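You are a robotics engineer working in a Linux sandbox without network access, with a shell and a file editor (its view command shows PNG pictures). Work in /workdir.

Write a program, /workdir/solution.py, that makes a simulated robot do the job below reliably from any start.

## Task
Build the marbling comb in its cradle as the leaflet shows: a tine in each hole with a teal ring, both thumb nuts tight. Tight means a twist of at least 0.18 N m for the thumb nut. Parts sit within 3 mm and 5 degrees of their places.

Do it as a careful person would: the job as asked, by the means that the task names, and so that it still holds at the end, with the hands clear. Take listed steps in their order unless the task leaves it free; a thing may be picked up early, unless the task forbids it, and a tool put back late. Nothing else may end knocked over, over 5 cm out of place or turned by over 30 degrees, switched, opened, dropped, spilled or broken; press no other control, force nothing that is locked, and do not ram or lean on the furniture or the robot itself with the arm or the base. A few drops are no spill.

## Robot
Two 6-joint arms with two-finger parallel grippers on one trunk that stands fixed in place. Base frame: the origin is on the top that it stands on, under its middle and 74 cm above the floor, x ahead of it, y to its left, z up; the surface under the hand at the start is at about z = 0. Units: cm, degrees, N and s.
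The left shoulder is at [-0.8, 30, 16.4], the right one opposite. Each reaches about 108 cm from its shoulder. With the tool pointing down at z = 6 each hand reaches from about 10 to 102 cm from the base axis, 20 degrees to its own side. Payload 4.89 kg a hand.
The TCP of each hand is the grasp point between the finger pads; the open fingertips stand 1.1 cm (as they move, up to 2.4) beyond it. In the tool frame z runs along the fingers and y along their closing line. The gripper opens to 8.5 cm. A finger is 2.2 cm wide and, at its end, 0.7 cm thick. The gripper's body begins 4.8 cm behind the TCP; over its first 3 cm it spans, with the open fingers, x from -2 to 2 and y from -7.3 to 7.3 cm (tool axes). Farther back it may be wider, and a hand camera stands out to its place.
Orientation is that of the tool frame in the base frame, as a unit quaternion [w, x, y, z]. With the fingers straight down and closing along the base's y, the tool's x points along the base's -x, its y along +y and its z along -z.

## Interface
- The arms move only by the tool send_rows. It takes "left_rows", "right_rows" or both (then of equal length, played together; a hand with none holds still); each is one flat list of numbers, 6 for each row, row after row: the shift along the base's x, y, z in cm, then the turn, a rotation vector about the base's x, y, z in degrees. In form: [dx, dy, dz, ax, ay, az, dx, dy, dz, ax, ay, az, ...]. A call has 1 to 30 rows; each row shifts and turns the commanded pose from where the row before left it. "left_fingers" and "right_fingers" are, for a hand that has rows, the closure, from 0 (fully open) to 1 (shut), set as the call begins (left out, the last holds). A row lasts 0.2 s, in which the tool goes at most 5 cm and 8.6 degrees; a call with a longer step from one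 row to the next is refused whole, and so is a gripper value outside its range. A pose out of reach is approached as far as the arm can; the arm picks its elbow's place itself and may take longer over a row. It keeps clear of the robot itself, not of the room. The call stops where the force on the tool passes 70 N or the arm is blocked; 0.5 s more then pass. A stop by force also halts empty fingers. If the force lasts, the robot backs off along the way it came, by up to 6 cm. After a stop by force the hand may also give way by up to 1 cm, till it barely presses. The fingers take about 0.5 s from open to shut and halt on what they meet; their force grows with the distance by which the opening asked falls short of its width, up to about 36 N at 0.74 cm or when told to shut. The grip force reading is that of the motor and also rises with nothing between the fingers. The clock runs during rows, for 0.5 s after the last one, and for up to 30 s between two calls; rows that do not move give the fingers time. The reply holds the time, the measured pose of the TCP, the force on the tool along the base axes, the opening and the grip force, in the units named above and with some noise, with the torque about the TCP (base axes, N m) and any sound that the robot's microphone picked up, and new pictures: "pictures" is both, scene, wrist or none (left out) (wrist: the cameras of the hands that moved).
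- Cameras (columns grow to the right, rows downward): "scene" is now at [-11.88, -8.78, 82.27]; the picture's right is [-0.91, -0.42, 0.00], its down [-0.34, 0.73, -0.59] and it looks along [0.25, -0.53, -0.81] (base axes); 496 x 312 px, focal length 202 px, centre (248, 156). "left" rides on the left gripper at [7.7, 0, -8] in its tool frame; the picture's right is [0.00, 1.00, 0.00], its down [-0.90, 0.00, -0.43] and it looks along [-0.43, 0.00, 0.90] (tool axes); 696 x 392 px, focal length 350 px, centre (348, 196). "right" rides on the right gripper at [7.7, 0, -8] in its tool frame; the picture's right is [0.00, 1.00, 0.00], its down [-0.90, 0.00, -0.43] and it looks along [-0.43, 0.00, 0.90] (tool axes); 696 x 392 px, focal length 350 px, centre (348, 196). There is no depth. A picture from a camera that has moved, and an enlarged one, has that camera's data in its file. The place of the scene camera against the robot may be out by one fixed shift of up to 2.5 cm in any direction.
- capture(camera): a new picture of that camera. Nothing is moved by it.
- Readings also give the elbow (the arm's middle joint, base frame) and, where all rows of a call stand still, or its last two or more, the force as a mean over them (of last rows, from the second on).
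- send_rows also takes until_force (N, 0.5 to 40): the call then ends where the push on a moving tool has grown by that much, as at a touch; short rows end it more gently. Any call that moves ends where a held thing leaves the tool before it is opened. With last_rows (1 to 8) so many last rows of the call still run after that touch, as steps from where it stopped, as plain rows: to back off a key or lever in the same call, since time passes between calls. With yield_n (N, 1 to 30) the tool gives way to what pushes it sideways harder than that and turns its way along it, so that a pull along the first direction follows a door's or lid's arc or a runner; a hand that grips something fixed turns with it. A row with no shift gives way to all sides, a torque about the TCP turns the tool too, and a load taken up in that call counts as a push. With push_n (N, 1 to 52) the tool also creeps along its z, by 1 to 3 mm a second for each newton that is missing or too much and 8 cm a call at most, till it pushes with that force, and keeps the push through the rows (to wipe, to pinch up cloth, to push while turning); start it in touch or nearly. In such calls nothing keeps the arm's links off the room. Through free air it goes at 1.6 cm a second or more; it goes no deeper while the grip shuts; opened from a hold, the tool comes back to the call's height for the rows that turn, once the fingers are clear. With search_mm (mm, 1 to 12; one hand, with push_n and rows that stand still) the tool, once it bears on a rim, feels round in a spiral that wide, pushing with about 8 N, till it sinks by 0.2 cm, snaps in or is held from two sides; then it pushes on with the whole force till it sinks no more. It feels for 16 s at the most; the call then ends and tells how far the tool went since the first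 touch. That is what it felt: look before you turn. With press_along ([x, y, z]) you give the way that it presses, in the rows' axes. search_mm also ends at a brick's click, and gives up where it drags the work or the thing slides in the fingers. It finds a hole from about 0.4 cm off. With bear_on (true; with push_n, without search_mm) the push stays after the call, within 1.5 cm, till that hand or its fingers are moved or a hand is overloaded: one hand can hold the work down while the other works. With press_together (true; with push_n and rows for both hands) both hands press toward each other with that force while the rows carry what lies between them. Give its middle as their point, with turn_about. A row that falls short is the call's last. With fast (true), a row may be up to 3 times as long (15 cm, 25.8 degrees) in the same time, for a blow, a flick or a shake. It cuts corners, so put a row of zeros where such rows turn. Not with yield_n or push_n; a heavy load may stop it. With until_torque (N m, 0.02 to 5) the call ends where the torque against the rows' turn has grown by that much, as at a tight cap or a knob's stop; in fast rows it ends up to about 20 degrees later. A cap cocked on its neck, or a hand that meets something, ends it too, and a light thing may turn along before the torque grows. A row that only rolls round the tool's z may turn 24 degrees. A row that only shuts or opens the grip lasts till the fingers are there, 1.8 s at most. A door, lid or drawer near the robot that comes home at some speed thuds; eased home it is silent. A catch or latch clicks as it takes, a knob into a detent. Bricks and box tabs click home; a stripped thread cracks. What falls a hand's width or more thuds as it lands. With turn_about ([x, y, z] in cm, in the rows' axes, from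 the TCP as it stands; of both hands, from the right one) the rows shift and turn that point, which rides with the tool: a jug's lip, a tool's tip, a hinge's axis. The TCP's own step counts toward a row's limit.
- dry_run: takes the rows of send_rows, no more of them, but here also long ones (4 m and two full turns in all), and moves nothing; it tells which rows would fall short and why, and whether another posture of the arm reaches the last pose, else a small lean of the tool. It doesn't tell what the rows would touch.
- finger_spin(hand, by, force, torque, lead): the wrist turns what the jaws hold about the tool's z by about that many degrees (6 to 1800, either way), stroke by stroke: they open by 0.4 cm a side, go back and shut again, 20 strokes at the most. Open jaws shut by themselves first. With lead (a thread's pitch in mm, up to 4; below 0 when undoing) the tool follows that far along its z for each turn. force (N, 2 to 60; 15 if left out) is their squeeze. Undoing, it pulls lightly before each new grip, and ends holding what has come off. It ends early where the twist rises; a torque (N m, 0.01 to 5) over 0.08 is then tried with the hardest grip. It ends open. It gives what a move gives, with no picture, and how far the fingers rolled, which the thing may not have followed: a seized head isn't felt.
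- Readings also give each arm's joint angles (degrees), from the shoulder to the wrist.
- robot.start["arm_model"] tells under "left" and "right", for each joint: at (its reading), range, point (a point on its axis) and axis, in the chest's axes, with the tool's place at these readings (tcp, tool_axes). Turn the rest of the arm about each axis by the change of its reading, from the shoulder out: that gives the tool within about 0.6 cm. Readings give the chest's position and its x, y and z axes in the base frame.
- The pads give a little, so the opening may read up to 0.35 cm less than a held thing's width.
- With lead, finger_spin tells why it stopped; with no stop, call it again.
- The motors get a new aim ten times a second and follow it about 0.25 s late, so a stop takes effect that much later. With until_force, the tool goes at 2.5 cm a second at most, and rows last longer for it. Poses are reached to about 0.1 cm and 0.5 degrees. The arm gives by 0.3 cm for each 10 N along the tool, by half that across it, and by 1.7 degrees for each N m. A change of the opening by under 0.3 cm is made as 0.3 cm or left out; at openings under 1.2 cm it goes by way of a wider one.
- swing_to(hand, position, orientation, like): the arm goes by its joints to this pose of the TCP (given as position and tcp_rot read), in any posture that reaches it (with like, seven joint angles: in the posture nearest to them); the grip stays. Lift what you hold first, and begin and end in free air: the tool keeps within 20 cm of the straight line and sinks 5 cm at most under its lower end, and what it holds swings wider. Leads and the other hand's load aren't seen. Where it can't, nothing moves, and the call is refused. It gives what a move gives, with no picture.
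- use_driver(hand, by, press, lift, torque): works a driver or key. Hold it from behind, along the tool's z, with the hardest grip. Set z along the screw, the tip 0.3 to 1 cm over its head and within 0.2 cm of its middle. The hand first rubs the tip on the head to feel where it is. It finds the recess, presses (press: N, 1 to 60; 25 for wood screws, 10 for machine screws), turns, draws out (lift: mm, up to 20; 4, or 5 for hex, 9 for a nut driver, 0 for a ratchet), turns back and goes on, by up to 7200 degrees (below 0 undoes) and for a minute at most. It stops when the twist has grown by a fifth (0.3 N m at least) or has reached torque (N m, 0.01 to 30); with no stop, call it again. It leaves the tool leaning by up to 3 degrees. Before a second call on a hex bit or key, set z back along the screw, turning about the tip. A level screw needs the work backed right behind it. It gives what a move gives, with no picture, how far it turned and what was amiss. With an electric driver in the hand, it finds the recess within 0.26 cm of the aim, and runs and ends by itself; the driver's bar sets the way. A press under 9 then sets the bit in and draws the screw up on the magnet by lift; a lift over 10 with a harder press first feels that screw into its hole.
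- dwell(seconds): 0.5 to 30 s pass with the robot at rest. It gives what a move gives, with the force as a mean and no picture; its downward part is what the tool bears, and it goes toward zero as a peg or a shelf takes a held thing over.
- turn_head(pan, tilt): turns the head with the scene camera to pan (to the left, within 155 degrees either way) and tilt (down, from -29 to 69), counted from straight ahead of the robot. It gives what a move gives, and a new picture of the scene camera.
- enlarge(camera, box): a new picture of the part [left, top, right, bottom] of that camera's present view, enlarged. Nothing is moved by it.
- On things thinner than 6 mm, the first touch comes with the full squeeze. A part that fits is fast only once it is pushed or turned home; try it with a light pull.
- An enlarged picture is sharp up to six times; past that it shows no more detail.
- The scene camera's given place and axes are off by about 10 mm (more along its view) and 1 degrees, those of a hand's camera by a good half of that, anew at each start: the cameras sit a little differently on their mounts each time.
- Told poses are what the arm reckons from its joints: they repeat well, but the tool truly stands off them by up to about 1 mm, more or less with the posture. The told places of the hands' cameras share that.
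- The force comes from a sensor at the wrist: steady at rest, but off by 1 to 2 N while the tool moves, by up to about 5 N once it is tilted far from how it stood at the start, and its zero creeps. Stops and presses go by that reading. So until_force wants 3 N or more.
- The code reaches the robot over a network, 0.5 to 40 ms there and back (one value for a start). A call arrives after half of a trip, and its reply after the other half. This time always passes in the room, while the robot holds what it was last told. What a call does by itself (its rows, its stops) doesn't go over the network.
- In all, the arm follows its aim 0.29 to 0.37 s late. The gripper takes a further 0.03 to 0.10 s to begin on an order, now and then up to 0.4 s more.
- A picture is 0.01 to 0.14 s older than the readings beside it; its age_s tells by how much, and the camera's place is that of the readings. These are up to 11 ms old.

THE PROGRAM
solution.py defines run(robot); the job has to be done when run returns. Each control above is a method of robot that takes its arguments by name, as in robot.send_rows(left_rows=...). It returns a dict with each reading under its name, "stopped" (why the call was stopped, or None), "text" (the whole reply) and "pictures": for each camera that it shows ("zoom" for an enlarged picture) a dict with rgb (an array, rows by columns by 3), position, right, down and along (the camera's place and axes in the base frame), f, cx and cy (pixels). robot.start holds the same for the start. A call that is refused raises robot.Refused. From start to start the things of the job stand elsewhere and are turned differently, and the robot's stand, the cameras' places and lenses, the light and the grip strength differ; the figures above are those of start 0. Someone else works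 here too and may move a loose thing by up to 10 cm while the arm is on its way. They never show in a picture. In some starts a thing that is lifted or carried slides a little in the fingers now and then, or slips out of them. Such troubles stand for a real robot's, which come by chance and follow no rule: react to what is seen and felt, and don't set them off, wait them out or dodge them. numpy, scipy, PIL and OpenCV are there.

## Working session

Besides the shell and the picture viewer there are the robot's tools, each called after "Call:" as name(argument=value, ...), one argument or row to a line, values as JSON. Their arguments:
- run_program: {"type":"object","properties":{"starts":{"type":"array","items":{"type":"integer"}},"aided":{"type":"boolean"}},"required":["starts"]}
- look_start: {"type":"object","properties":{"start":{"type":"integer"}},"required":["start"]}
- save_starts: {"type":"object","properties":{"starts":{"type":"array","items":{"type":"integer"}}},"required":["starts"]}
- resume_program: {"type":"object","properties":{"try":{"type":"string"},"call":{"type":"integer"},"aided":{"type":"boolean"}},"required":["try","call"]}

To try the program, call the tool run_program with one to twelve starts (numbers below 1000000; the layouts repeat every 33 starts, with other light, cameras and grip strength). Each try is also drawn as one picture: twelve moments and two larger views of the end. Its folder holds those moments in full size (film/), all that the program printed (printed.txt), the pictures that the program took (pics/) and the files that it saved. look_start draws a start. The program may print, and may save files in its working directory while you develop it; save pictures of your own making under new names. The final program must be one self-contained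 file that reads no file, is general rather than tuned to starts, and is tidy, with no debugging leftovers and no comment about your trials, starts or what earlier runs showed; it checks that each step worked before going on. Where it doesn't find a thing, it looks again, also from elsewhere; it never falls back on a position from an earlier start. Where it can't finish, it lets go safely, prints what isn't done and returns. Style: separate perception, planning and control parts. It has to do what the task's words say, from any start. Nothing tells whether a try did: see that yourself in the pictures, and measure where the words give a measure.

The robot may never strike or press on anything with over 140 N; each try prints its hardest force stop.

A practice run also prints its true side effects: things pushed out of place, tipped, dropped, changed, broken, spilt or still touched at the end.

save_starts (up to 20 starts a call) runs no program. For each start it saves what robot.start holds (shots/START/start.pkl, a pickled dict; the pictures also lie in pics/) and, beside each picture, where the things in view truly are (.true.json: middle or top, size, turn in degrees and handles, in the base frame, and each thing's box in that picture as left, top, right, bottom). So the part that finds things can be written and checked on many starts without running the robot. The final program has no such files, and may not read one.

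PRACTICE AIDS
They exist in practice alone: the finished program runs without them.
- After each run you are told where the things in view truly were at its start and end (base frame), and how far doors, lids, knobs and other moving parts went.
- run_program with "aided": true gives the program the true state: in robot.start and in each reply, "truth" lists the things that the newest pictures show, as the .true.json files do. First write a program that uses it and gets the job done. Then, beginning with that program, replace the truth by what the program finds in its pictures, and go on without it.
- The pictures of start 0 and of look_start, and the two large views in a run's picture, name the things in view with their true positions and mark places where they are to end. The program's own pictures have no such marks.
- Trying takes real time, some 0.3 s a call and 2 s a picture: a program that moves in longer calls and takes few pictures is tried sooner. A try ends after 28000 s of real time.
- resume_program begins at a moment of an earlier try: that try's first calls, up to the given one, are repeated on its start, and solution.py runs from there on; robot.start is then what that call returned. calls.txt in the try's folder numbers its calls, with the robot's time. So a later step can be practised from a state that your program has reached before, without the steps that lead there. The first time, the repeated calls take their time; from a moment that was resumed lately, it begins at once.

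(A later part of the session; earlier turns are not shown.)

```bash
cd /workdir/dev; cat parts/30_parts.py; head -60 /workdir/runs/049_start416/trace.txt
```

```text
# =============================================================================
# Parts
# =============================================================================

SEAT_HEIGHT, GUIDE_HEIGHT = 4.8, 1.0  # the cradle bears the spine at this height, between guides
SPINE_TOP, BAR_TOP = 1.4, 1.2
STUD_X, STUD_TOP = 10.4, 4.8
SHANK, HEAD, TINE_TOP = 4.8, 5.3, 5.8
LYING_TILT = 6.5  # of a tine that lies on its tip and its head
HOLDER_FLOOR, HOLDER_TOP = 0.4, 2.8
NUT_TOP = 1.4
NUT_CATCH = 0.6  # how far a nut slips over its stud before the thread begins
BAR_SEAT = SPINE_TOP + TINE_TOP - SHANK  # the bar lies on the tines' heads
NUT_DOWN = BAR_SEAT + BAR_TOP
PITCH, FACE = 0.1, 45.0  # of the thread; from one face of the nut to the next
HOLES = [(x, y) for x in np.arange(-7.5, 8, 3) for y in (-0.9, 0.9)]
HOLDER_HOLES = [(x, 0.0) for x in (-4.0, 0.0, 4.0)]
STUDS = (-STUD_X, STUD_X)


def oblong(length, width, z, x=0.0, y=0.0):
    return vec(x + length / 2 * np.array([1, 1, -1, -1]), y + width / 2 * np.array([1, -1, -1, 1]), z)


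def circle(radius, z, x=0.0, y=0.0, count=24):
    angles = np.arange(count) * 2 * np.pi / count
    return vec(x + radius * np.cos(angles), y + radius * np.sin(angles), z)


def dots(xs, ys, z):
    return vec(*grid(xs, ys), z)


def rim(length, width, z, spacing):
    """Points round an oblong."""
    xs, ys = (np.linspace(-size / 2, size / 2, int(size / spacing) + 2) for size in (length, width))
    return np.concatenate([dots(xs[1:-1], ys[[0, -1]], z), dots(xs[[0, -1]], ys, z)])


class Solid:
    """A convex piece or a flat mark whose outline is looked for in pictures.

    The cue names what sets it off from what lies around it; a telling outline has to show.
    Some pieces stand out only once the thing is tilted.
    """

    def __init__(self, cue, *layers, telling=True, from_tilt=0.0):
        self.cue, self.corners, self.telling, self.from_tilt = cue, np.concatenate(layers), telling, from_tilt
        self.flat = len(layers) == 1


@dataclass
class Marks:
    """Points of a thing at rest that have a paint (weight over 0), or beside it that have not (below 0)."""

    paint: str
    points: np.ndarray
    weight: float


@dataclass(eq=False)
class Hold:
    """A way to have a part between the pads, reckoned for the part in that pose on the table."""

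    width: float
    opening: float
    lowest: float  # height of the fingertips
    offsets: tuple  # along the table's x
    leans: tuple = (0, 12, -12, 22, -22, 32, -32, 42, -42, 52)
    lie: np.ndarray = field(default_factory=shift)
    asides: tuple = (0,)  # along the table's y, on which the fingers close
    kind: "Kind" = None

    @property
    def usual(self):
        return self is self.kind.holds[0]


@dataclass(eq=False)
class Kind:
    name: str
    size: float  # half its length
    period: float  # it looks the same after a turn by this much; 0 if it is round
    solids: list
    boxes: list
    marks: list = field(default_factory=list)
    rest: np.ndarray = field(default_factory=shift)  # its pose as it lies on the table
    chance: float = 0.72  # a picture may bear out so much of its outlines by chance
    holds: tuple = ()  # the usual one, then those for a part that has fallen
    rods: Capsules = None  # its rough shape, if it is loose
    touch: float = 0.0  # a push that tells that it has met something
    tumbles: np.ndarray = field(default_factory=lambda: shift(z=[0.0]))  # how it may be turned after a fall
    tilts: tuple = (0,)  # those in which it can lie on the table by itself
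    halfway: np.ndarray = ()  # poses to leave it in on the table, if one hold cannot turn it the right way up

    def __post_init__(self):
        for hold in self.holds:
            hold.kind = self

    def headings(self, step):
        """The ways that it can be turned as it lies on the table."""
        return np.arange(0, 360 if tilt_of(self.rest) > 1 else self.period or step, step)

    def middle(self, pose):
        return origin(pose @ self.boxes[0].pose)

    def corners(self, pose):
        return carry(pose, np.concatenate([solid.corners for solid in self.solids]))

    def lowest(self, pose):
        return self.corners(pose)[:, 2].min()


def plank_rods(z):
    return [((-11.4, y, z), (11.4, y, z), z + 0.1) for y in (-1.35, 0, 1.35)]


def on_edge(thickness):
    return shift(0, thickness / 2, 2) @ turn(x=90)


PLANK_DOTS = [0, -3, 3, -6, 6, -9, 9, -11.3, 11.3], [0, -1.2, 1.2]
PLANK_TUMBLES = turn(x=[0, 30, -30, 60, -60, 90, -90, 115, -115, 180])
TIPPED = shift(y=[-2, 2]) @ turn(x=[45, -45]) @ shift(y=[2, -2])  # let go from here, a plank settles the right way up
UPSIDE_DOWN, ON_RIM = shift(z=NUT_TOP) @ turn(y=180), shift(-0.87, 0, 1.3) @ turn(y=90)
LYING = shift(z=0.655) @ turn(y=LYING_TILT - 90) @ turn(z=180) @ shift(z=-HEAD)
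ON_HEAD = shift(z=TINE_TOP) @ turn(y=180)
STEEP, SLANTING = (0, 20, -20), (0, 22, -22, 35, -35, 44, -44, 54)

SPINE = Kind(
    "spine", 12.0, 180,
    solids=[Solid("warm", oblong(24, 4, 0), oblong(24, 4, SPINE_TOP))]
    + [Solid("dark", circle(0.22, SPINE_TOP, x, y), telling=False) for x, y in HOLES]
    + [Solid("cool", circle(0.74, SPINE_TOP, x, y), telling=False) for x, y in HOLES]
    + [Solid("cool", circle(0.3, SPINE_TOP, x), circle(0.3, STUD_TOP - 0.15, x), circle(0.18, STUD_TOP, x),
             telling=False) for x in STUDS],
    boxes=[Box.standing(24, 4, 0, SPINE_TOP)] + [Box.standing(0.6, 0.6, SPINE_TOP, STUD_TOP, x) for x in STUDS],
    marks=[Marks("wood", dots(*PLANK_DOTS, SPINE_TOP), 1.0), Marks("wood", rim(26.4, 6.4, 0.7, 3), -1.0),
           Marks("teal", vec(*np.transpose(HOLES), SPINE_TOP), 1.0)],
    holds=(Hold(4.0, 5.6, 0.25, (0, -2.5, 2.5)),
           Hold(SPINE_TOP, 3.2, 2.3, (0, -3, 3, -6, 6), STEEP, on_edge(SPINE_TOP)),
           Hold(0.6, 2.4, SPINE_TOP + 0.4, (0,), STEEP, turn(z=90) @ shift(x=STUD_X))),
    rods=Capsules.of(plank_rods(SPINE_TOP / 2) + [((x, 0, SPINE_TOP), (x, 0, STUD_TOP - 0.3), 0.4) for x in STUDS]),
    touch=12.0, tumbles=PLANK_TUMBLES, tilts=(0, 90, 118.6), halfway=TIPPED)

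BAR = Kind(
    "handle bar", 12.0, 180,
    solids=[Solid("warm", oblong(24, 4, 0), oblong(24, 4, BAR_TOP)),
            Solid("any", oblong(10.8, 2.2, BAR_TOP), oblong(10.8, 2.2, 3.3), oblong(10.2, 1.6, 3.6),
                  telling=False, from_tilt=40)]
    + [Solid("dark", circle(0.36, BAR_TOP, x), telling=False) for x in STUDS],
    boxes=[Box.standing(24, 4, 0, BAR_TOP), Box.standing(10.8, 2.2, BAR_TOP, 3.6)],
    marks=[Marks("walnut", dots(*PLANK_DOTS, BAR_TOP), 1.0), Marks("walnut", rim(26.4, 6.4, 0.6, 3), -1.0)],
    holds=(Hold(2.2, 4.2, BAR_TOP + 0.4, (0, -2, 2, -3.6, 3.6)), Hold(3.6, 5.2, 2.0, (0, -3, 3), STEEP, on_edge(3.6))),
    rods=Capsules.of(plank_rods(BAR_TOP / 2) + [((-4.4, 0, 2.5), (4.4, 0, 2.5), 1.2)]),
    touch=8.0, tumbles=PLANK_TUMBLES, tilts=(0, 90, 110.5), halfway=TIPPED)

NUT = Kind(
    "thumb nut", 1.3, 0,
    solids=[Solid("warm", circle(1.21, 0.35), circle(1.3, 0.45), circle(1.3, NUT_TOP - 0.1), circle(1.21, NUT_TOP)),
            Solid("dark", circle(0.34, NUT_TOP)), Solid("dark", circle(0.34, 0)),
            Solid("any", circle(0.65, 0), circle(0.65, 0.2), telling=False)],
    boxes=[Box.standing(2.5, 2.5, 0, NUT_TOP)],
    marks=[Marks("brass", circle(0.8, 1.0, count=8), 1.0), Marks("brass", circle(2.4, 0.7, count=10), -1.0)],
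    holds=(Hold(2.6, 3.8, 0.25, (0,)), Hold(2.6, 3.8, 0.22, (0,), SLANTING, UPSIDE_DOWN),
           Hold(2.6, 3.8, 0.4, (0, -0.45, 0.45), SLANTING, ON_RIM)),
    rods=Capsules.of([((0, 0, 0.7), (0, 0, 0.7), 1.4)]), touch=6.0,
    tumbles=np.concatenate([turn(y=[0, 180])]
                           + [turn(z=np.arange(0, 360, 45)) @ turn(y=tilt) for tilt in (45, 90, 135)]),
    tilts=(0, 90, 180), halfway=turn(z=np.arange(0, 360, 30)) @ ON_RIM)

TINE = Kind(
    "tine", 2.9, 0,
    solids=[Solid("any", circle(0.6, SHANK), circle(0.6, TINE_TOP - 0.1), circle(0.5, TINE_TOP)),
            Solid("any", circle(0.08, 0), circle(0.2, 0.5), circle(0.2, SHANK)),
            Solid("any", circle(0.51, TINE_TOP), telling=False)],
    boxes=[Box.standing(1.15, 1.15, SHANK, TINE_TOP), Box.standing(0.4, 0.4, 0, SHANK)],
    marks=[Marks("gleam", dots([0, -0.3, 0.4], [0, -0.25, 0.25], 1.2), 0.5),
           Marks("wire", np.linspace((1.0, 0, 0.55), (4.8, 0, 0.15), 9), 0.5),
           Marks("wire", np.concatenate([dots([1.5, 2.5, 3.5, 4.5], [-0.8, 0.8], 0.2),
                                         dots([6.0, 6.7], [0], 0.1)]), -0.5),
           Marks("gleam", circle(1.25, 0.6, count=10)[1:], -0.5)],
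    rest=LYING,
    holds=(Hold(1.2, 2.4, SHANK - 0.1, (0,)), Hold(1.2, 2.2, 0.25, (0, -0.6, 0.6), STEEP, LYING),
           Hold(0.4, 1.35, 0.19, (2.0, 2.8, 3.5, 4.2), STEEP, LYING, (0, -0.22, 0.22)),
           Hold(1.2, 2.4, 0.25, (0,), (44, -44, 54), ON_HEAD)),
    rods=Capsules.of([((0, 0, 0.3), (0, 0, HEAD), 0.4)]), touch=4.0, tilts=(90 - LYING_TILT, 180))

HOLDER = Kind(
    "tine holder", 5.8, 180,
    solids=[Solid("warm", oblong(11.6, 5.4, 0), oblong(11.6, 5.4, HOLDER_TOP))],
    boxes=[Box.standing(11.6, 5.4, 0, HOLDER_TOP)],
    marks=[Marks("wood", dots([-2, 2, -5, 5], [0, -1.9, 1.9], HOLDER_TOP), 1.0),
           Marks("wood", rim(14.6, 8.4, 1.4, 2.5), -1.0)],
    rods=Capsules.of([((-4.4, y, 1.4), (4.4, y, 1.4), 1.4) for y in (-1.3, 1.3)]))

GUIDES = [guide for s in (-1, 1) for guide in (
    (0.8, 5.8, s * 12.45, 0), (2.8, 0.8, s * 10.6, -2.45), (2.8, 0.8, s * 10.6, 2.45))]
CRADLE = Kind(
    "cradle", 14.5, 180,
    solids=[Solid("dark", oblong(28.95, 8, 0), oblong(28.95, 8, 0.95))]
    + [Solid("cool", oblong(length, width, SEAT_HEIGHT, x, y), oblong(length, width, SEAT_HEIGHT + 0.55, x, y),
             oblong(length - 0.5, width - 0.5, SEAT_HEIGHT + GUIDE_HEIGHT, x, y)) for length, width, x, y in GUIDES]
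    + [Solid("light", circle(0.36, 1.0, x, y), telling=False) for x in (-13.72, 13.72) for y in (-3, 3)],
    boxes=[Box.standing(29, 8, 0, 1.0)] + [Box.standing(3.6, 5.8, 1.0, SEAT_HEIGHT, x) for x in (-11.05, 11.05)]
    + [Box.standing(length, width, SEAT_HEIGHT, SEAT_HEIGHT + GUIDE_HEIGHT, x, y) for length, width, x, y in GUIDES],
    marks=[Marks("slate", dots([0, -4, 4, -8, 8, -13, 13], [0, -3, 3], 1.0), 1.0),
           Marks("slate", rim(32, 11, 0.4, 4), -1.0),
           Marks("blue", np.concatenate([dots([-12.45, 12.45], [-2, 0, 2], 5.4),
                                         dots([-11.2, -10, 10, 11.2], [-2.45, 2.45], 5.4)]), 1.0)])


def on_board(*points):
    """Points of the leaflet's page, from the middle of its foot."""
    return carry(BOARD, vec(*np.transpose(points), 0))


BOARD = shift(y=-9.9) @ turn(x=60)
LEAFLET = Kind(
    "leaflet", 21.0, 360,
    solids=[Solid("paper", on_board((-21, 0.7), (21, 0.7), (21, 30.7), (-21, 30.7)), telling=False),
            Solid("dark", on_board((5.8, 5.1), (19.6, 5.1), (19.6, 8.9), (5.8, 8.9))),
            Solid("dark", on_board((-9.4, 7), (2.8, 4), (4.3, 6.3), (3, 8.9), (-0.1, 10.2), (-4.8, 11.1), (-8, 10.6))),
            Solid("dark", on_board((-19.6, 20.6), (-11.5, 18.7), (-10.6, 20.3), (-11.4, 21.4), (-19, 22.8)),
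                  telling=False)],
    boxes=[Box.standing(42, 30.7, -4, 0, y=15.35).moved(BOARD), Box.standing(42, 10.6, 0, 15, y=4.4)],
    marks=[Marks("ink", on_board((10, 7), (15, 7), (6.8, 7), (18.6, 7), (12.5, 5.9), (12.5, 8.1), (-7.5, 7.4),
                                 (-4, 6.7), (1.5, 5.4), (-2.5, 9.5), (-18.3, 21.2), (-15, 20.4), (-12, 20)), 1.0),
           Marks("ink", on_board((8, 3), (13, 3), (18, 3), (8, 11), (13, 11), (18, 11), (-7, 4), (-2, 3), (2, 12),
                                 (-5, 13), (-11, 8), (-17, 17), (-12, 16.5), (-14, 24), (3, 16), (12, 16)), -1.0)],
    chance=0.6)


@dataclass(eq=False)
class Thing:
    """Something on the table; it moves along with the thing that it sits in."""

    kind: Kind
    local: np.ndarray
    base: "Thing" = None

    @property
    def pose(self):
        return self.local if self.base is None else self.base.pose @ self.local

    def put(self, pose):
        self.local = pose if self.base is None else inverse(self.base.pose) @ pose

    def boxes(self):
        return [box.moved(self.pose) for box in self.kind.boxes]

    def middle(self):
        return self.kind.middle(self.pose)


@dataclass
class Seat:
    """A place for a part: in a base or, without one, on the table."""

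    base: Thing
    local: np.ndarray
    depth: float = 0.0  # how far the part sinks into it
    falls: tuple = (0.0,)  # the last of that way, which it may go by itself where the fingers have no room
    cost: float = 0.0  # of lying so close to other things

    @property
    def pose(self):
        return self.local if self.base is None else self.base.pose @ self.local


def holder_seats(holder):
    return [Seat(holder, shift(x, y, HOLDER_FLOOR), HOLDER_TOP - HOLDER_FLOOR, (0.15, 0.45))
            for x, y in HOLDER_HOLES]


def spine_seat(cradle):
    return Seat(cradle, shift(z=SEAT_HEIGHT), GUIDE_HEIGHT)


def tine_seats(spine, holes):
    return [Seat(spine, shift(x, y, SPINE_TOP - SHANK), SHANK, (0.45, 0.95, 1.35)) for x, y in holes]


def bar_seat(spine):
    return Seat(spine, shift(z=BAR_SEAT), STUD_TOP - BAR_SEAT)


def nut_seats(spine):
    return [Seat(spine, shift(x, 0, STUD_TOP - NUT_CATCH), NUT_CATCH) for x in STUDS]


class World:
    """What is known to stand on the table."""

    def __init__(self):
        self.things = []
        self.lost = {}  # things that are not where they were, and near which point they were last
        self.bare = np.zeros((0, 3))  # points, 1 cm apart, at which nothing unknown stands

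    def all(self, kind):
        return [thing for thing in self.things if thing.kind is kind]

    def boxes(self, but=()):
        return [box for thing in self.things if thing not in but for box in thing.boxes()]

    def lose(self, thing, near):
        self.things = [other for other in self.things if other is not thing]
        self.lost[thing] = near

    def place(self, thing, base, local):
        thing.base, thing.local = base, local
        self.lost.pop(thing, None)
        if thing not in self.things:
            self.things.append(thing)

    @contextmanager
    def supposing(self, without=(), added=()):
        things = self.things
        self.things = [thing for thing in things if thing not in without] + list(added)
        try:
            yield
        finally:
            self.things = things

    def supposing_built(self, parts):
        """The world with these parts in the place of those of their kinds."""
        return self.supposing([thing for part in parts for thing in self.all(part.kind)], parts)

    def occupant(self, seat):
        return next((thing for thing in self.things if thing.base is seat.base
                     and norm(origin(thing.local) - origin(seat.local)) < 1.0), None)


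## resume (np.float64(0.060000000000005826), '/workdir/runs/047_start416/snaps.pkl', (535, 'carry'))
1 777.1 dry_run
2 786.6 send_rows r n30 d[-36.97 32.34 19.93 29.12 33.47 209.45]  p[-10.58 -11.73 36.59] F[-0.1 -0.5 -0.5] T[0.06 0.01 -0.01] o2.36 g0.1 
3 788.6 send_rows r n7 d[-14.08 -4.08 0.03 0.47 5.13 37.75]  p[-24.6 -15.79 36.67] F[-0.4 -0.1 0.0] T[0.01 -0.04 -0.02] o2.36 g0.1 
4 789.7 send_rows l n1 d[0.0 0.0 0.0 0.0 0.0 0.0] {'left_fingers': 1.0} p[44.02 28.61 36.69] F[0.6 -0.4 0.1] T[0.03 0.06 -0.01] o0.0 g30.0 
5 789.7 dry_run
6 793.9 send_rows l n18 d[-25.89 -53.99 -23.93 0.28 -0.02 -59.89]  p[18.14 -25.39 12.76] F[1.0 0.1 0.5] T[-0.02 0.12 -0.02] o0.0 g30.1 
## 794 drag left 2.8 [ 16.4 -26.    0.7] [-2.3  3.9  0. ] 180
7 798.2 send_rows l n9 d[-0.01 0.01 -9.0 0.16 0.04 -0.25] {'until_force': 5} p[18.13 -25.37 3.74] F[0.5 0.0 0.7] T[-0.01 0.05 -0.01] o0.0 g29.7 
8 799.9 send_rows l n10 d[0.0 -0.01 -0.98 -0.21 -0.14 0.26] {'until_force': 3.0} p[18.14 -25.41 3.43] F[-0.2 -0.2 1.0] T[0.01 -0.04 0.0] o0.0 g29.7 TOUCH
9 803.3 send_rows l n14 d[-2.25 3.9 0.0 0.0 0.0 0.0] {'until_force': 14} p[15.97 -21.48 3.41] F[0.3 -1.1 0.5] T[0.14 0.03 -0.02] o0.0 g30.5 
10 805.8 send_rows l n9 d[-0.01 0.02 9.5 0.0 0.0 0.0]  p[15.94 -21.45 12.9] F[0.0 -0.4 0.2] T[0.04 -0.03 -0.02] o0.0 g29.8 
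11 806.8 send_rows l n1 d[0.0 0.0 0.0 0.0 0.0 0.0] {'left_fingers': 0.72} p[15.93 -21.45 12.9] F[0.0 -0.4 0.1] T[0.03 -0.01 -0.02] o2.39 g0.2 
12 806.8 dry_run
13 809.7 send_rows l n7 d[-2.48 2.92 10.04 7.65 1.95 -30.17]  p[13.48 -18.47 22.95] F[0.6 0.1 -0.1] T[-0.02 0.07 -0.01] o2.39 g0.1 
14 809.7 capture
##    lead [ 16.4 -26.1   0.7] 0.88
15 809.7 dry_run
16 813.0 send_rows l n6 d[4.12 -7.0 -10.05 -0.12 -0.01 0.08]  p[17.61 -25.5 12.92] F[0.2 0.2 1.1] T[-0.07 0.0 0.0] o2.39 g0.1 
17 813.0 capture
18 813.0 enlarge
19 813.0 dry_run
20 819.0 send_rows l n18 d[-0.46 -0.13 -0.02 -4.23 2.18 119.92]  p[17.15 -25.67 12.9] F[0.3 0.1 0.4] T[-0.01 0.03 0.0] o2.39 g0.2 
21 819.0 capture
22 819.0 enlarge
##    tine shown [1.   0.99 0.02 0.   0.8 ]
##    tine shown [0.99 0.97 0.03 0.   0.79]
##    laid 0.98 85 0.96 84 False 0.96 1.0
##    located [ 16.32 -25.94   0.74] 83.5
23 823.6 send_rows l n1 d[0.0 0.0 0.0 0.0 0.0 0.0] {'left_fingers': 1.0} p[17.15 -25.67 12.9] F[0.3 0.3 0.3] T[-0.05 0.03 0.0] o0.0 g29.8 
24 823.6 dry_run
25 827.0 send_rows l n14 d[0.97 0.21 -0.05 -1.61 -9.26 -89.72]  p[18.09 -25.43 12.85] F[-0.3 0.0 -0.1] T[-0.02 -0.07 -0.01] o0.0 g30.0 
## 827 drag left 2.9 [ 16.3 -25.9   0.7] [-2.3  3.9  0. ] 180
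26 831.3 send_rows l n9 d[0.03 -0.03 -9.0 -0.06 -0.1 0.1] {'until_force': 5} p[18.12 -25.49 3.85] F[0.0 -0.2 0.8] T[0.01 -0.02 -0.01] o0.0 g30.2 
27 833.1 send_rows l n11 d[-0.0 0.03 -1.0 -0.06 -0.1 0.0] {'until_force': 3.0} p[18.07 -25.37 3.43] F[-0.1 -0.4 0.8] T[0.08 -0.03 -0.01] o0.0 g29.9 TOUCH
28 836.6 send_rows l n14 d[-2.25 3.9 0.0 0.0 0.0 0.0] {'until_force': 14} p[15.91 -21.47 3.39] F[-0.3 -0.9 0.5] T[0.12 -0.08 -0.01] o0.0 g30.1 
29 839.0 send_rows l n9 d[0.02 -0.01 9.5 0.0 0.0 0.0]  p[15.89 -21.42 12.93] F[-0.3 0.4 -0.3] T[-0.05 -0.07 -0.02] o0.0 g29.4 
30 840.1 send_rows l n1 d[0.0 0.0 0.0 0.0 0.0 0.0] {'left_fingers': 0.72} p[15.88 -21.42 12.92] F[-0.2 -0.4 -0.6] T[0.04 -0.05 -0.02] o2.39 g0.1 
31 840.1 dry_run
32 842.9 send_rows l n7 d[-2.48 2.93 10.02 7.89 1.88 -29.92]  p[13.38 -18.52 22.91] F[-0.1 -0.3 0.1] T[0.02 -0.05 -0.02] o2.39 g0.1 
33 842.9 capture
##    lead [ 16.5 -26.    0.7] 0.88
34 842.9 dry_run
35 846.3 send_rows l n6 d[4.37 -6.8 -10.01 -0.12 0.18 -0.23]  p[17.84 -25.31 12.94] F[-0.2 0.1 0.7] T[-0.04 -0.05 -0.01] o2.39 g0.0 
36 846.3 capture
37 846.3 enlarge
38 846.3 dry_run
39 852.2 send_rows l n18 d[-0.68 -0.38 -0.04 -4.67 2.4 120.16]  p[17.11 -25.74 12.94] F[0.6 0.3 0.4] T[-0.06 0.06 -0.01] o2.39 g0.0 
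40 852.2 capture
41 852.2 enlarge
##    tine shown [1.   0.97 0.04 0.   0.99]
##    tine shown [1.   0.95 0.05 0.   0.83]
##    laid 0.0 78 0.93 83 True 0.93 1.0
##    located [ 16.34 -25.96   0.74] 83.5
42 856.8 send_rows l n1 d[0.0 0.0 0.0 0.0 0.0 0.0] {'left_fingers': 1.0} p[17.11 -25.74 12.94] F[0.5 0.2 0.6] T[-0.03 0.06 -0.01] o0.0 g29.5 
43 856.8 dry_run
44 860.4 send_rows l n15 d[1.02 0.25 -0.09 -1.04 -9.03 -89.85]  p[18.15 -25.43 12.81] F[-0.5 -0.5 0.4] T[0.05 -0.1 -0.01] o0.0 g29.8 
## 860 drag left 2.8 [ 16.3 -26.    0.7] [-2.3  3.9  0. ] 180
45 864.7 send_rows l n9 d[-0.02 -0.06 -8.96 -0.21 -0.14 0.0] {'until_force': 5} p[18.18 -25.55 3.83] F[-0.6 -0.5 1.2] T[0.07 -0.11 0.0] o0.0 g29.6 
46 866.5 send_rows l n10 d[-0.05 0.06 -0.98 0.06 0.1 -0.1] {'until_force': 3.0} p[18.12 -25.44 3.43] F[0.2 -0.1 0.5] T[0.0 0.01 0.0] o0.0 g30.1 TOUCH
```

```bash
cd /workdir/dev; ls /workdir/runs/049_start416/ /workdir/runs/049_start416/pics | head -30; cat show.py; cat t59.py; tail -30 /workdir/runs/049_start416/printed.txt | cut -c1-250
```

```text
/workdir/runs/049_start416/:
calls.txt
film
film.png
pics
printed.txt
snaps.pkl
solution.py
states.pkl
trace.txt

/workdir/runs/049_start416/pics:
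584_right.json
584_right.png
598_left.json
598_left.png
601_left.json
601_left.png
602_zoom.json
602_zoom.png
606_left.json
606_left.png
607_zoom.json
607_zoom.png
618_left.json
618_left.png
621_left.json
621_left.png
622_zoom.json
622_zoom.png
from replay import *
run='/workdir/runs/'+sys.argv[1]; cols=int(sys.argv[2]); sc=float(sys.argv[3]); ims=[]
for a in sys.argv[4:]:
    lo,hi=(map(int,a.split('-')) if '-' in a else (int(a),int(a)))
    for v in load(run,lo-1,hi)[1]:
        if v.n>=lo:
            im=cv2.resize(v.rgb[...,::-1],(int(696*sc),int(392*sc)),interpolation=cv2.INTER_AREA).copy(); cv2.putText(im,f'{v.n} {v.name}',(3,14),0,.5,(0,0,255)); ims.append(im)
sheet(ims,cols)
from replay import *
import time
for r in sys.argv[1:]:
    job,extra,keys=job_at('/workdir/runs/'+r); w,p=job.world,job.planner
    for t in w.all(TINE):
        if t.base is None and not p.can_take(t,TINE.holds):
            t0=time.time(); d=p.drags(t); print(r,t.middle().round(1),len(d),round(time.time()-t0,1))
            for k in d[:4]: print('   ',k.side,round(k.cost,1),k.way.round(1),round(180-tilt_of(k.tool)),origin(k.tool@shift(z=2.42)).round(1))
[0] resume (np.float64(0.060000000000005826), '/workdir/runs/047_start416/snaps.pkl', (535, 'carry'))
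[99] A step failed, as no hand can carry the tine.
[195] A step failed, as no hand can carry the tine.
[290] A step failed, as no hand can carry the tine.
[292] Not done: set the tines, lay the handle bar, start the nuts, tighten the nuts.
[292] END 1290.9 cpu 114
```

```bash
cd /workdir/dev; grep -n "##" /workdir/runs/051_start412/trace.txt | cut -c1-200 | head -70
```

```text
1:## resume (np.float64(0.10000000000000142), '/workdir/runs/047_start412/snaps.pkl', (219, 'find'))
32:##    lead [ 28.4 -69.8   0.7] 0.6
41:##    tine shown [0.82 0.24 0.01 0.   0.45]
42:##    tine shown [0.8  0.2  0.   0.   0.52]
43:##    laid 0.0 68 0.88 180 False 0.88 1.0
44:##    located [ 28.23 -69.46   0.5 ] 180.0
49:## 405 carry tine right 2 6.3 [ 28.2 -69.5   5.8] [ 34.  -57.3   0.1]
51:##    refit tine 0.75 0.98 [-0.4  -0.32 -0.    0.    0.   -0.  ]
54:##    refit tine 0.78 1.0 [ 0.03  0.01  0.   -0.    0.   -0.  ]
61:## Trying again, as the fingers missed the tine.
70:##    lead [ 28.5 -69.6   0.7] 0.77
79:##    tine shown [0.78 0.52 0.   0.   0.69]
80:##    tine shown [0.72 0.53 0.   0.   0.58]
81:##    laid 0.52 90 0.93 180 False 0.93 0.97
82:##    located [ 28.19 -69.47   0.5 ] 180.0
86:## 443 carry tine right 2 6.2 [ 28.2 -69.5   5.8] [ 34.  -57.3   0.1]
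88:##    refit tine 0.95 0.98 [-0.    0.05 -0.    0.    0.    0.  ]
91:##    refit tine 0.92 1.0 [ 0.04  0.01 -0.    0.    0.   -0.  ]
95:## Trying again, as the fingers missed the tine.
101:##    lead [ 38.1 -62.1   0.7] 0.74
110:##    tine shown [1.  1.  0.  0.  0.9]
111:##    tine shown [1.   0.96 0.02 0.   0.92]
112:##    laid 0.0 79 0.96 84 False 0.96 1.0
113:##    located [ 37.9  -62.     0.74] 83.5
121:## 485 carry spine left 0 3.0 [ 20.3 -20.5   0. ] [ 20.5 -41.    4.8]
123:##    refit spine 1.0 0.83 [ 0.06  0.01 -0.    0.   -0.   -0.04]
126:##    refit spine 1.0 0.81 [-0.01 -0.02 -0.   -0.    0.    0.  ]
134:##    held 1.0 0.5 [-0.02 -0.01  0.07 -0.01 -0.16  0.08]
138:##    held 0.94 0.5 [-0.01  0.04 -0.02 -0.22 -0.04  0.01]
139:##    base 1.0 0.11 [ 0.03  0.02 -0.02 -0.02 -0.01 -0.05]
144:##    held 0.92 0.5 [-0.02 -0.01 -0.01  0.05 -0.09 -0.02]
149:##    lowered 0.0 0.0 0.01 [0.2 0.1 3.3]
153:##    base 0.91 0.41 [ 0.01 -0.   -0.02  0.15 -0.1  -0.03]
154:##    seated 1.0 0.83 [ 0.04  0.03  0.05 -0.18 -0.09  0.08] [0.05 0.03 0.08 0.03 0.03 0.02]
162:## 521 carry tine left 0 0.6 [ 31.4 -11.5   0.4] [ 21.4 -36.5   1.4]
164:##    refit tine holder 0.99 0.73 [-0.04  0.07 -0.    0.   -0.    0.  ]
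165:##    base 0.99 0.72 [ 0.01 -0.02 -0.06  0.01 -0.01  0.02]
166:##    tine? 0.94 1.0 0.38
169:##    refit tine holder 1.0 0.71 [ 0.01 -0.04 -0.    0.   -0.   -0.01]
170:##    base 1.0 0.71 [ 0.01 -0.02 -0.05 -0.01 -0.03  0.03]
171:##    tine? 0.95 1.0 0.29
177:##    held 0.96 0.81 [ 0.03 -0.01 -0.01  0.35 -0.06 -0.  ]
182:##    held 0.98 0.81 [ 0.01 -0.   -0.    0.05 -0.   -0.  ]
183:##    base 0.99 0.57 [ 0.04  0.05  0.05  0.06 -0.12  0.  ]
189:##    held 1.0 0.82 [ 0.01  0.01 -0.   -0.07 -0.    0.  ]
190:##    base 0.96 0.56 [ 0.02 -0.   -0.01 -0.09 -0.08  0.01]
195:##    lowered 0.0 0.0 -0.03 [ 0.  -0.2  1.4]
199:##    base 1.0 0.91 [ 0.04  0.07  0.07  0.13 -0.07  0.04]
200:##    tine? 0.93 1.0 0.51
204:## 552 carry tine left 0 0.7 [29.3 -8.1  0.4] [ 19.6 -33.5   1.4]
206:##    refit tine holder 0.75 1.0 [ 0.03 -0.01 -0.    0.    0.    0.04]
207:##    base 0.92 1.0 [ 0.   -0.01 -0.02  0.05  0.04 -0.  ]
208:##    tine? 1.0 1.0 0.37
211:##    refit tine holder 0.99 0.95 [-0.04 -0.01 -0.    0.   -0.   -0.03]
212:##    base 0.99 0.95 [-0.   -0.01 -0.05  0.07  0.03 -0.  ]
213:##    tine? 1.0 0.99 0.27
219:##    held 0.97 0.81 [ 0.02 -0.02 -0.01  0.08  0.05 -0.  ]
224:##    held 0.99 0.75 [ 0.   -0.02 -0.01 -0.05 -0.06  0.  ]
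225:##    base 0.96 0.5 [ 0.02  0.02  0.   -0.09 -0.15  0.01]
231:##    held 0.98 0.8 [-0.    0.02 -0.    0.08  0.   -0.  ]
232:##    base 0.94 0.46 [ 0.04 -0.    0.   -0.06 -0.04 -0.  ]
237:##    lowered 0.0 0.0 -0.03 [0.2 0.1 0.8]
241:##    base 0.99 0.68 [ 0.05  0.08  0.1   0.11 -0.11 -0.04]
242:##    tine? 0.93 1.0 0.46
243:## STOP enough
244:## END 578.6 cpu 37
```

```bash
cd /workdir/dev; python3 show.py 049_start416 2 1 584 598 601-607 2>&1 | tail -3; sed -n 44,112p /workdir/runs/051_start412/trace.txt | cut -c1-210
```

```text
  File "/workdir/dev/plib.py", line 23, in sheet
    h=max(i.shape[0] for i in ims); w=max(i.shape[1] for i in ims); o=[]
ValueError: max() iterable argument is empty
##    located [ 28.23 -69.46   0.5 ] 180.0
39 400.6 send_rows r n1 d[0.0 0.0 0.0 0.0 0.0 0.0] {'right_fingers': 0.84} p[30.01 -65.54 11.66] F[0.3 -0.7 -0.3] T[0.07 0.06 -0.01] o1.36 g0.0 
40 400.6 dry_run
41 400.6 dry_run
42 404.8 send_rows r n17 d[-9.34 -12.41 -5.44 75.04 -40.44 -23.83]  p[20.63 -77.89 6.2] F[-2.1 1.2 0.4] T[-0.01 -0.08 -0.36] o1.36 g0.0 
## 405 carry tine right 2 6.3 [ 28.2 -69.5   5.8] [ 34.  -57.3   0.1]
43 404.8 capture
##    refit tine 0.75 0.98 [-0.4  -0.32 -0.    0.    0.   -0.  ]
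44 406.4 send_rows r n5 d[2.23 2.52 -0.91 0.13 0.11 0.02]  p[22.9 -75.39 5.35] F[-2.0 0.6 -0.1] T[0.04 -0.13 -0.3] o1.36 g0.0 
45 406.4 capture
##    refit tine 0.78 1.0 [ 0.03  0.01  0.   -0.    0.   -0.  ]
46 409.2 send_rows r n6 d[3.23 3.66 -1.23 -0.33 -0.09 -0.07] {'until_force': 7} p[26.12 -71.65 4.11] F[-1.8 1.2 -0.1] T[0.04 -0.13 -0.33] o1.36 g0.1 
47 410.0 send_rows r n1 d[0.01 -0.08 0.01 0.11 0.11 -0.13]  p[26.14 -71.77 4.07] F[-1.5 1.4 -0.4] T[0.06 -0.14 -0.3] o1.36 g0.1 
48 410.8 send_rows r n1 d[-0.01 0.04 0.05 0.27 -0.33 0.34]  p[26.13 -71.77 4.17] F[-1.3 1.4 0.4] T[0.0 -0.08 -0.3] o1.36 g0.0 
49 411.6 send_rows r n1 d[-0.0 0.04 -0.05 0.07 0.16 -0.31]  p[26.15 -71.77 4.08] F[-2.0 1.5 0.1] T[0.01 -0.11 -0.37] o1.36 g0.0 
50 413.5 send_rows r n6 d[-0.02 0.04 -0.56 -0.45 0.05 0.21] {'until_force': 3.0} p[26.1 -71.68 3.5] F[-2.0 1.5 0.3] T[0.0 -0.1 -0.36] o1.36 g0.0 
51 414.5 send_rows r n1 d[0.0 0.0 0.0 0.0 0.0 0.0] {'right_fingers': 1.0} p[26.1 -71.68 3.5] F[-1.8 1.6 0.3] T[-0.01 -0.09 -0.35] o0.0 g27.5 
## Trying again, as the fingers missed the tine.
52 415.5 send_rows r n1 d[0.0 0.0 0.0 0.0 0.0 0.0] {'right_fingers': 0.84} p[26.1 -71.68 3.49] F[-1.9 1.5 0.3] T[-0.01 -0.1 -0.35] o1.4 g0.0 
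53 417.9 send_rows r n9 d[-5.78 -6.55 2.16 0.0 0.0 0.0]  p[20.33 -78.27 5.72] F[-1.1 1.7 0.3] T[-0.01 -0.05 -0.3] o1.4 g0.1 
54 417.9 dry_run
55 422.3 send_rows r n17 d[10.56 -3.24 17.23 -58.68 -4.75 93.19]  p[30.92 -81.44 22.94] F[-0.9 1.3 -1.3] T[-0.1 0.0 0.06] o1.4 g0.1 
56 422.3 capture
57 422.3 dry_run
58 428.1 send_rows r n19 d[5.37 15.19 -2.21 -51.69 -6.29 -111.61]  p[36.31 -66.27 20.73] F[-0.3 -0.5 -0.1] T[0.04 -0.02 0.0] o1.4 g0.1 
59 428.1 capture
##    lead [ 28.5 -69.6   0.7] 0.77
60 428.1 dry_run
61 430.8 send_rows r n5 d[-4.6 -1.37 -9.04 0.2 -0.26 -0.28]  p[31.71 -67.66 11.68] F[-0.5 -0.4 0.2] T[0.03 -0.03 0.03] o1.4 g0.2 
62 430.8 capture
63 430.8 enlarge
64 430.8 dry_run
65 436.4 send_rows r n18 d[-3.92 -1.91 0.73 25.84 -1.84 118.2]  p[27.74 -69.6 12.41] F[0.1 0.2 0.3] T[-0.02 0.04 0.03] o1.4 g0.1 
66 436.4 capture
67 436.4 enlarge
##    tine shown [0.78 0.52 0.   0.   0.69]
##    tine shown [0.72 0.53 0.   0.   0.58]
##    laid 0.52 90 0.93 180 False 0.93 0.97
##    located [ 28.19 -69.47   0.5 ] 180.0
68 436.4 dry_run
69 436.4 dry_run
70 442.6 send_rows r n21 d[-7.95 -7.54 -6.19 79.95 3.01 -91.57]  p[19.78 -77.09 6.25] F[-1.5 1.9 0.4] T[-0.02 -0.08 -0.37] o1.4 g0.1 
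## 443 carry tine right 2 6.2 [ 28.2 -69.5   5.8] [ 34.  -57.3   0.1]
71 442.6 capture
##    refit tine 0.95 0.98 [-0.    0.05 -0.    0.    0.    0.  ]
72 444.2 send_rows r n5 d[2.88 2.63 -0.96 0.05 0.28 -0.01]  p[22.69 -74.5 5.27] F[-1.7 0.7 0.5] T[-0.02 -0.07 -0.26] o1.4 g0.0 
73 444.2 capture
##    refit tine 0.92 1.0 [ 0.04  0.01 -0.    0.    0.   -0.  ]
74 447.0 send_rows r n6 d[3.6 3.33 -1.15 0.2 -0.1 -0.02] {'until_force': 7} p[26.3 -71.17 4.12] F[-2.4 0.6 0.0] T[0.03 -0.14 -0.33] o1.4 g0.1 
75 448.8 send_rows r n6 d[-0.01 -0.0 -0.6 0.2 -0.1 -0.02] {'until_force': 3.0} p[26.29 -71.17 3.54] F[-1.7 1.4 0.7] T[-0.05 -0.04 -0.34] o1.4 g0.1 
76 449.8 send_rows r n1 d[0.0 0.0 0.0 0.0 0.0 0.0] {'right_fingers': 1.0} p[26.29 -71.18 3.54] F[-1.6 1.3 0.8] T[-0.05 -0.03 -0.32] o0.0 g27.0 
## Trying again, as the fingers missed the tine.
77 451.2 send_rows r n1 d[0.0 0.0 0.0 0.0 0.0 0.0] {'right_fingers': 0.84} p[26.29 -71.18 3.54] F[-1.5 1.2 0.8] T[-0.05 -0.03 -0.3] o1.4 g0.1 
78 453.6 send_rows r n9 d[-6.46 -5.92 2.04 0.0 0.0 0.0]  p[19.77 -77.09 5.56] F[-1.2 1.1 0.3] T[0.01 -0.07 -0.27] o1.4 g0.0 
79 453.6 dry_run
80 458.3 send_rows r n18 d[11.47 -4.06 17.39 -60.29 -1.62 98.79]  p[31.24 -81.1 23.02] F[-0.1 1.5 -1.2] T[-0.13 0.09 0.1] o1.4 g0.1 
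81 458.3 capture
##    lead [ 38.1 -62.1   0.7] 0.74
82 458.3 dry_run
83 462.0 send_rows r n10 d[9.82 15.98 -10.61 -0.14 0.08 -0.27]  p[41.09 -65.15 12.42] F[-0.2 1.3 -0.1] T[-0.16 0.01 0.1] o1.4 g0.0 
84 462.0 capture
85 462.0 enlarge
86 462.0 dry_run
87 467.7 send_rows r n19 d[0.48 4.01 -0.24 -49.98 -5.72 -112.33]  p[41.57 -61.19 12.12] F[-0.2 -0.3 -0.7] T[0.02 -0.01 0.01] o1.4 g0.1 
88 467.7 capture
89 467.7 enlarge
##    tine shown [1.  1.  0.  0.  0.9]
##    tine shown [1.   0.96 0.02 0.   0.92]
##    laid 0.0 79 0.96 84 False 0.96 1.0
```

```bash
cd /workdir/dev; grep -n "## .* drag\|located" /workdir/runs/048_start409/trace.txt /workdir/runs/050_start418/trace.txt | cut -c1-200; grep -A4 "## .* drag" /workdir/runs/048_start409/trace.txt /workdir/runs/050_start418/trace.txt | cut -c1-220; cat ed.py; cat mk.sh; cat replay.py | head -60
```

```text
/workdir/runs/048_start409/trace.txt:5:## 763 drag right 3.9 [ 42.5 -38.    0.7] [-3.4  2.9  0. ] 180
/workdir/runs/048_start409/trace.txt:26:##    located [ 42.43 -38.     0.74] 83.5
/workdir/runs/050_start418/trace.txt:8:## 648 drag right 11.5 [ 25.9 -51.6   0.7] [4.2 1.5 0. ] 150
/workdir/runs/050_start418/trace.txt:31:##    located [ 26.27 -51.32   0.65] 98.2
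/workdir/runs/048_start409/trace.txt:## 763 drag right 3.9 [ 42.5 -38.    0.7] [-3.4  2.9  0. ] 180
/workdir/runs/048_start409/trace.txt-4 767.6 send_rows r n9 d[0.01 -0.02 -9.0 0.33 0.24 -0.12] {'until_force': 5} p[41.98 -39.79 3.5] F[-0.8 0.9 0.4] T[-0.14 -0.11 -0.02] o0.0 g27.8 
/workdir/runs/048_start409/trace.txt-5 769.5 send_rows r n11 d[0.02 -0.02 -1.0 -0.18 0.19 -0.01] {'until_force': 3.0} p[42.0 -39.8 3.07] F[0.3 0.6 1.2] T[-0.12 0.06 0.01] o0.0 g28.1 TOUCH
/workdir/runs/048_start409/trace.txt-6 773.0 send_rows r n14 d[-3.45 2.89 0.0 0.0 0.0 0.0] {'until_force': 14} p[38.52 -36.86 3.08] F[0.1 0.4 -0.6] T[-0.05 0.04 -0.01] o0.0 g27.7 
/workdir/runs/048_start409/trace.txt-7 775.6 send_rows r n9 d[-0.03 -0.03 9.5 0.0 0.0 0.0]  p[38.57 -36.87 12.57] F[-0.3 0.3 -0.2] T[-0.06 -0.03 -0.01] o0.0 g28.3 
--
/workdir/runs/050_start418/trace.txt:## 648 drag right 11.5 [ 25.9 -51.6   0.7] [4.2 1.5 0. ] 150
/workdir/runs/050_start418/trace.txt-7 652.0 send_rows r n9 d[-4.24 -1.49 -7.85 0.21 0.27 0.02] {'until_force': 5} p[25.67 -51.64 4.18] F[0.8 -1.1 -0.3] T[0.12 0.09 -0.14] o0.0 g17.4 
/workdir/runs/050_start418/trace.txt-8 653.4 send_rows r n10 d[0.02 -0.05 -0.97 -0.23 -0.17 -0.08] {'until_force': 3.0} p[25.79 -51.71 3.92] F[0.8 -1.4 -0.3] T[0.16 0.08 -0.15] o0.0 g18.6 TOUCH
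/workdir/runs/050_start418/trace.txt-9 656.8 send_rows r n14 d[4.23 1.54 0.0 0.0 0.0 0.0] {'until_force': 14} p[29.87 -50.12 3.94] F[-0.4 -1.5 -0.5] T[0.15 -0.06 -0.14] o0.0 g17.4 
/workdir/runs/050_start418/trace.txt-10 659.3 send_rows r n9 d[4.23 1.54 8.29 0.0 0.0 0.0]  p[34.1 -48.53 12.26] F[-0.1 -1.6 -1.2] T[0.15 0.02 -0.16] o0.0 g18.0 
def sub(p,*pairs):
    p='/workdir/dev/parts/'+p; s=open(p).read()
    for a,b in pairs:
        assert s.count(a)==1,(p,s.count(a),a); s=s.replace(a,b)
    open(p,'w').write(s)
def cut(p,a,b):
    s=open('/workdir/dev/parts/'+p).read(); i=s.index(a); return s[i:s.index(b,i)]
#!/bin/sh
cd /workdir/dev; sh build.sh; (cat sol.py; echo; echo "OPTIONS = dict($1)"; cat hook.py) > ../solution.py; python3 -m py_compile ../solution.py
from plib import *
import pickle, glob
NAMES={'comb spine':SPINE,'comb handle bar':BAR,'thumb nut':NUT,'tine holder':HOLDER,'comb cradle':CRADLE,'comb leaflet':LEAFLET,'comb tine':TINE}
class Fake:
    def __init__(s,st): s.start=st
def load(run,lo=0,hi=10**6):
    first,log=pickle.load(open(run+'/states.pkl','rb'))
    files=[f[:-4] for f in sorted(glob.glob(run+'/pics/*.png'),key=lambda f:int(f.split('/')[-1].split('_')[0])) if '/000_' not in f]
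    calls=[int(l.split()[0]) for l in open(run+'/trace.txt') if l.split()[2:3] in (['capture'],['enlarge']) and l[0]!='#'] if os.path.exists(run+'/trace.txt') else list(range(999))
    body=Body(Fake(first)); views=[]; truth={}
    for (c,cam,st),f,n in zip(log,files,calls):
        if not lo<=n<=hi or (c=='enlarge' and not views): continue
        for t in st.get('truth',[]): truth[(t['name'],round(t['centre'][0]/1.5),round(t['centre'][1]/1.5))]=t
        if cam=='scene': continue
        body.state=st; p=vis0.load(f); v=body.view(cam,p,views[-1].whole if c=='enlarge' else None); v.rgb=p['rgb']; v.name=f.split('/')[-1]; v.side=cam; v.state=st; v.n=n; v.tool=body.pose(cam)
        v.whole=views[-1].whole if c=='enlarge' else v; views.append(v)
    return body,views,list(truth.values())
RUNS=sorted(glob.glob('/workdir/runs/01[56]_start*'),key=lambda r:int(r.split('start')[1]))

def mounts_of(run,body):
    for l in open(run+'/trace.txt'):
        if l.startswith('##    mount'):
            body.mounts[l.split()[2]][:]=np.array(l[l.index('[')+1:l.index(']')].split(),float)

import devhook
def job_at(run,key=None):
    """A Job restored from a snapshot (the last one if no key)."""
    snaps=pickle.load(open(run+'/snaps.pkl','rb')); key=key or max(snaps); 
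    if not isinstance(key,tuple): key=[k for k in snaps if k[0]==key][0]
    s=snaps[key]; job=Job(Fake(s['state'])); extra=devhook.restore(vars(sol),job,s); return job,extra,list(snaps)
```

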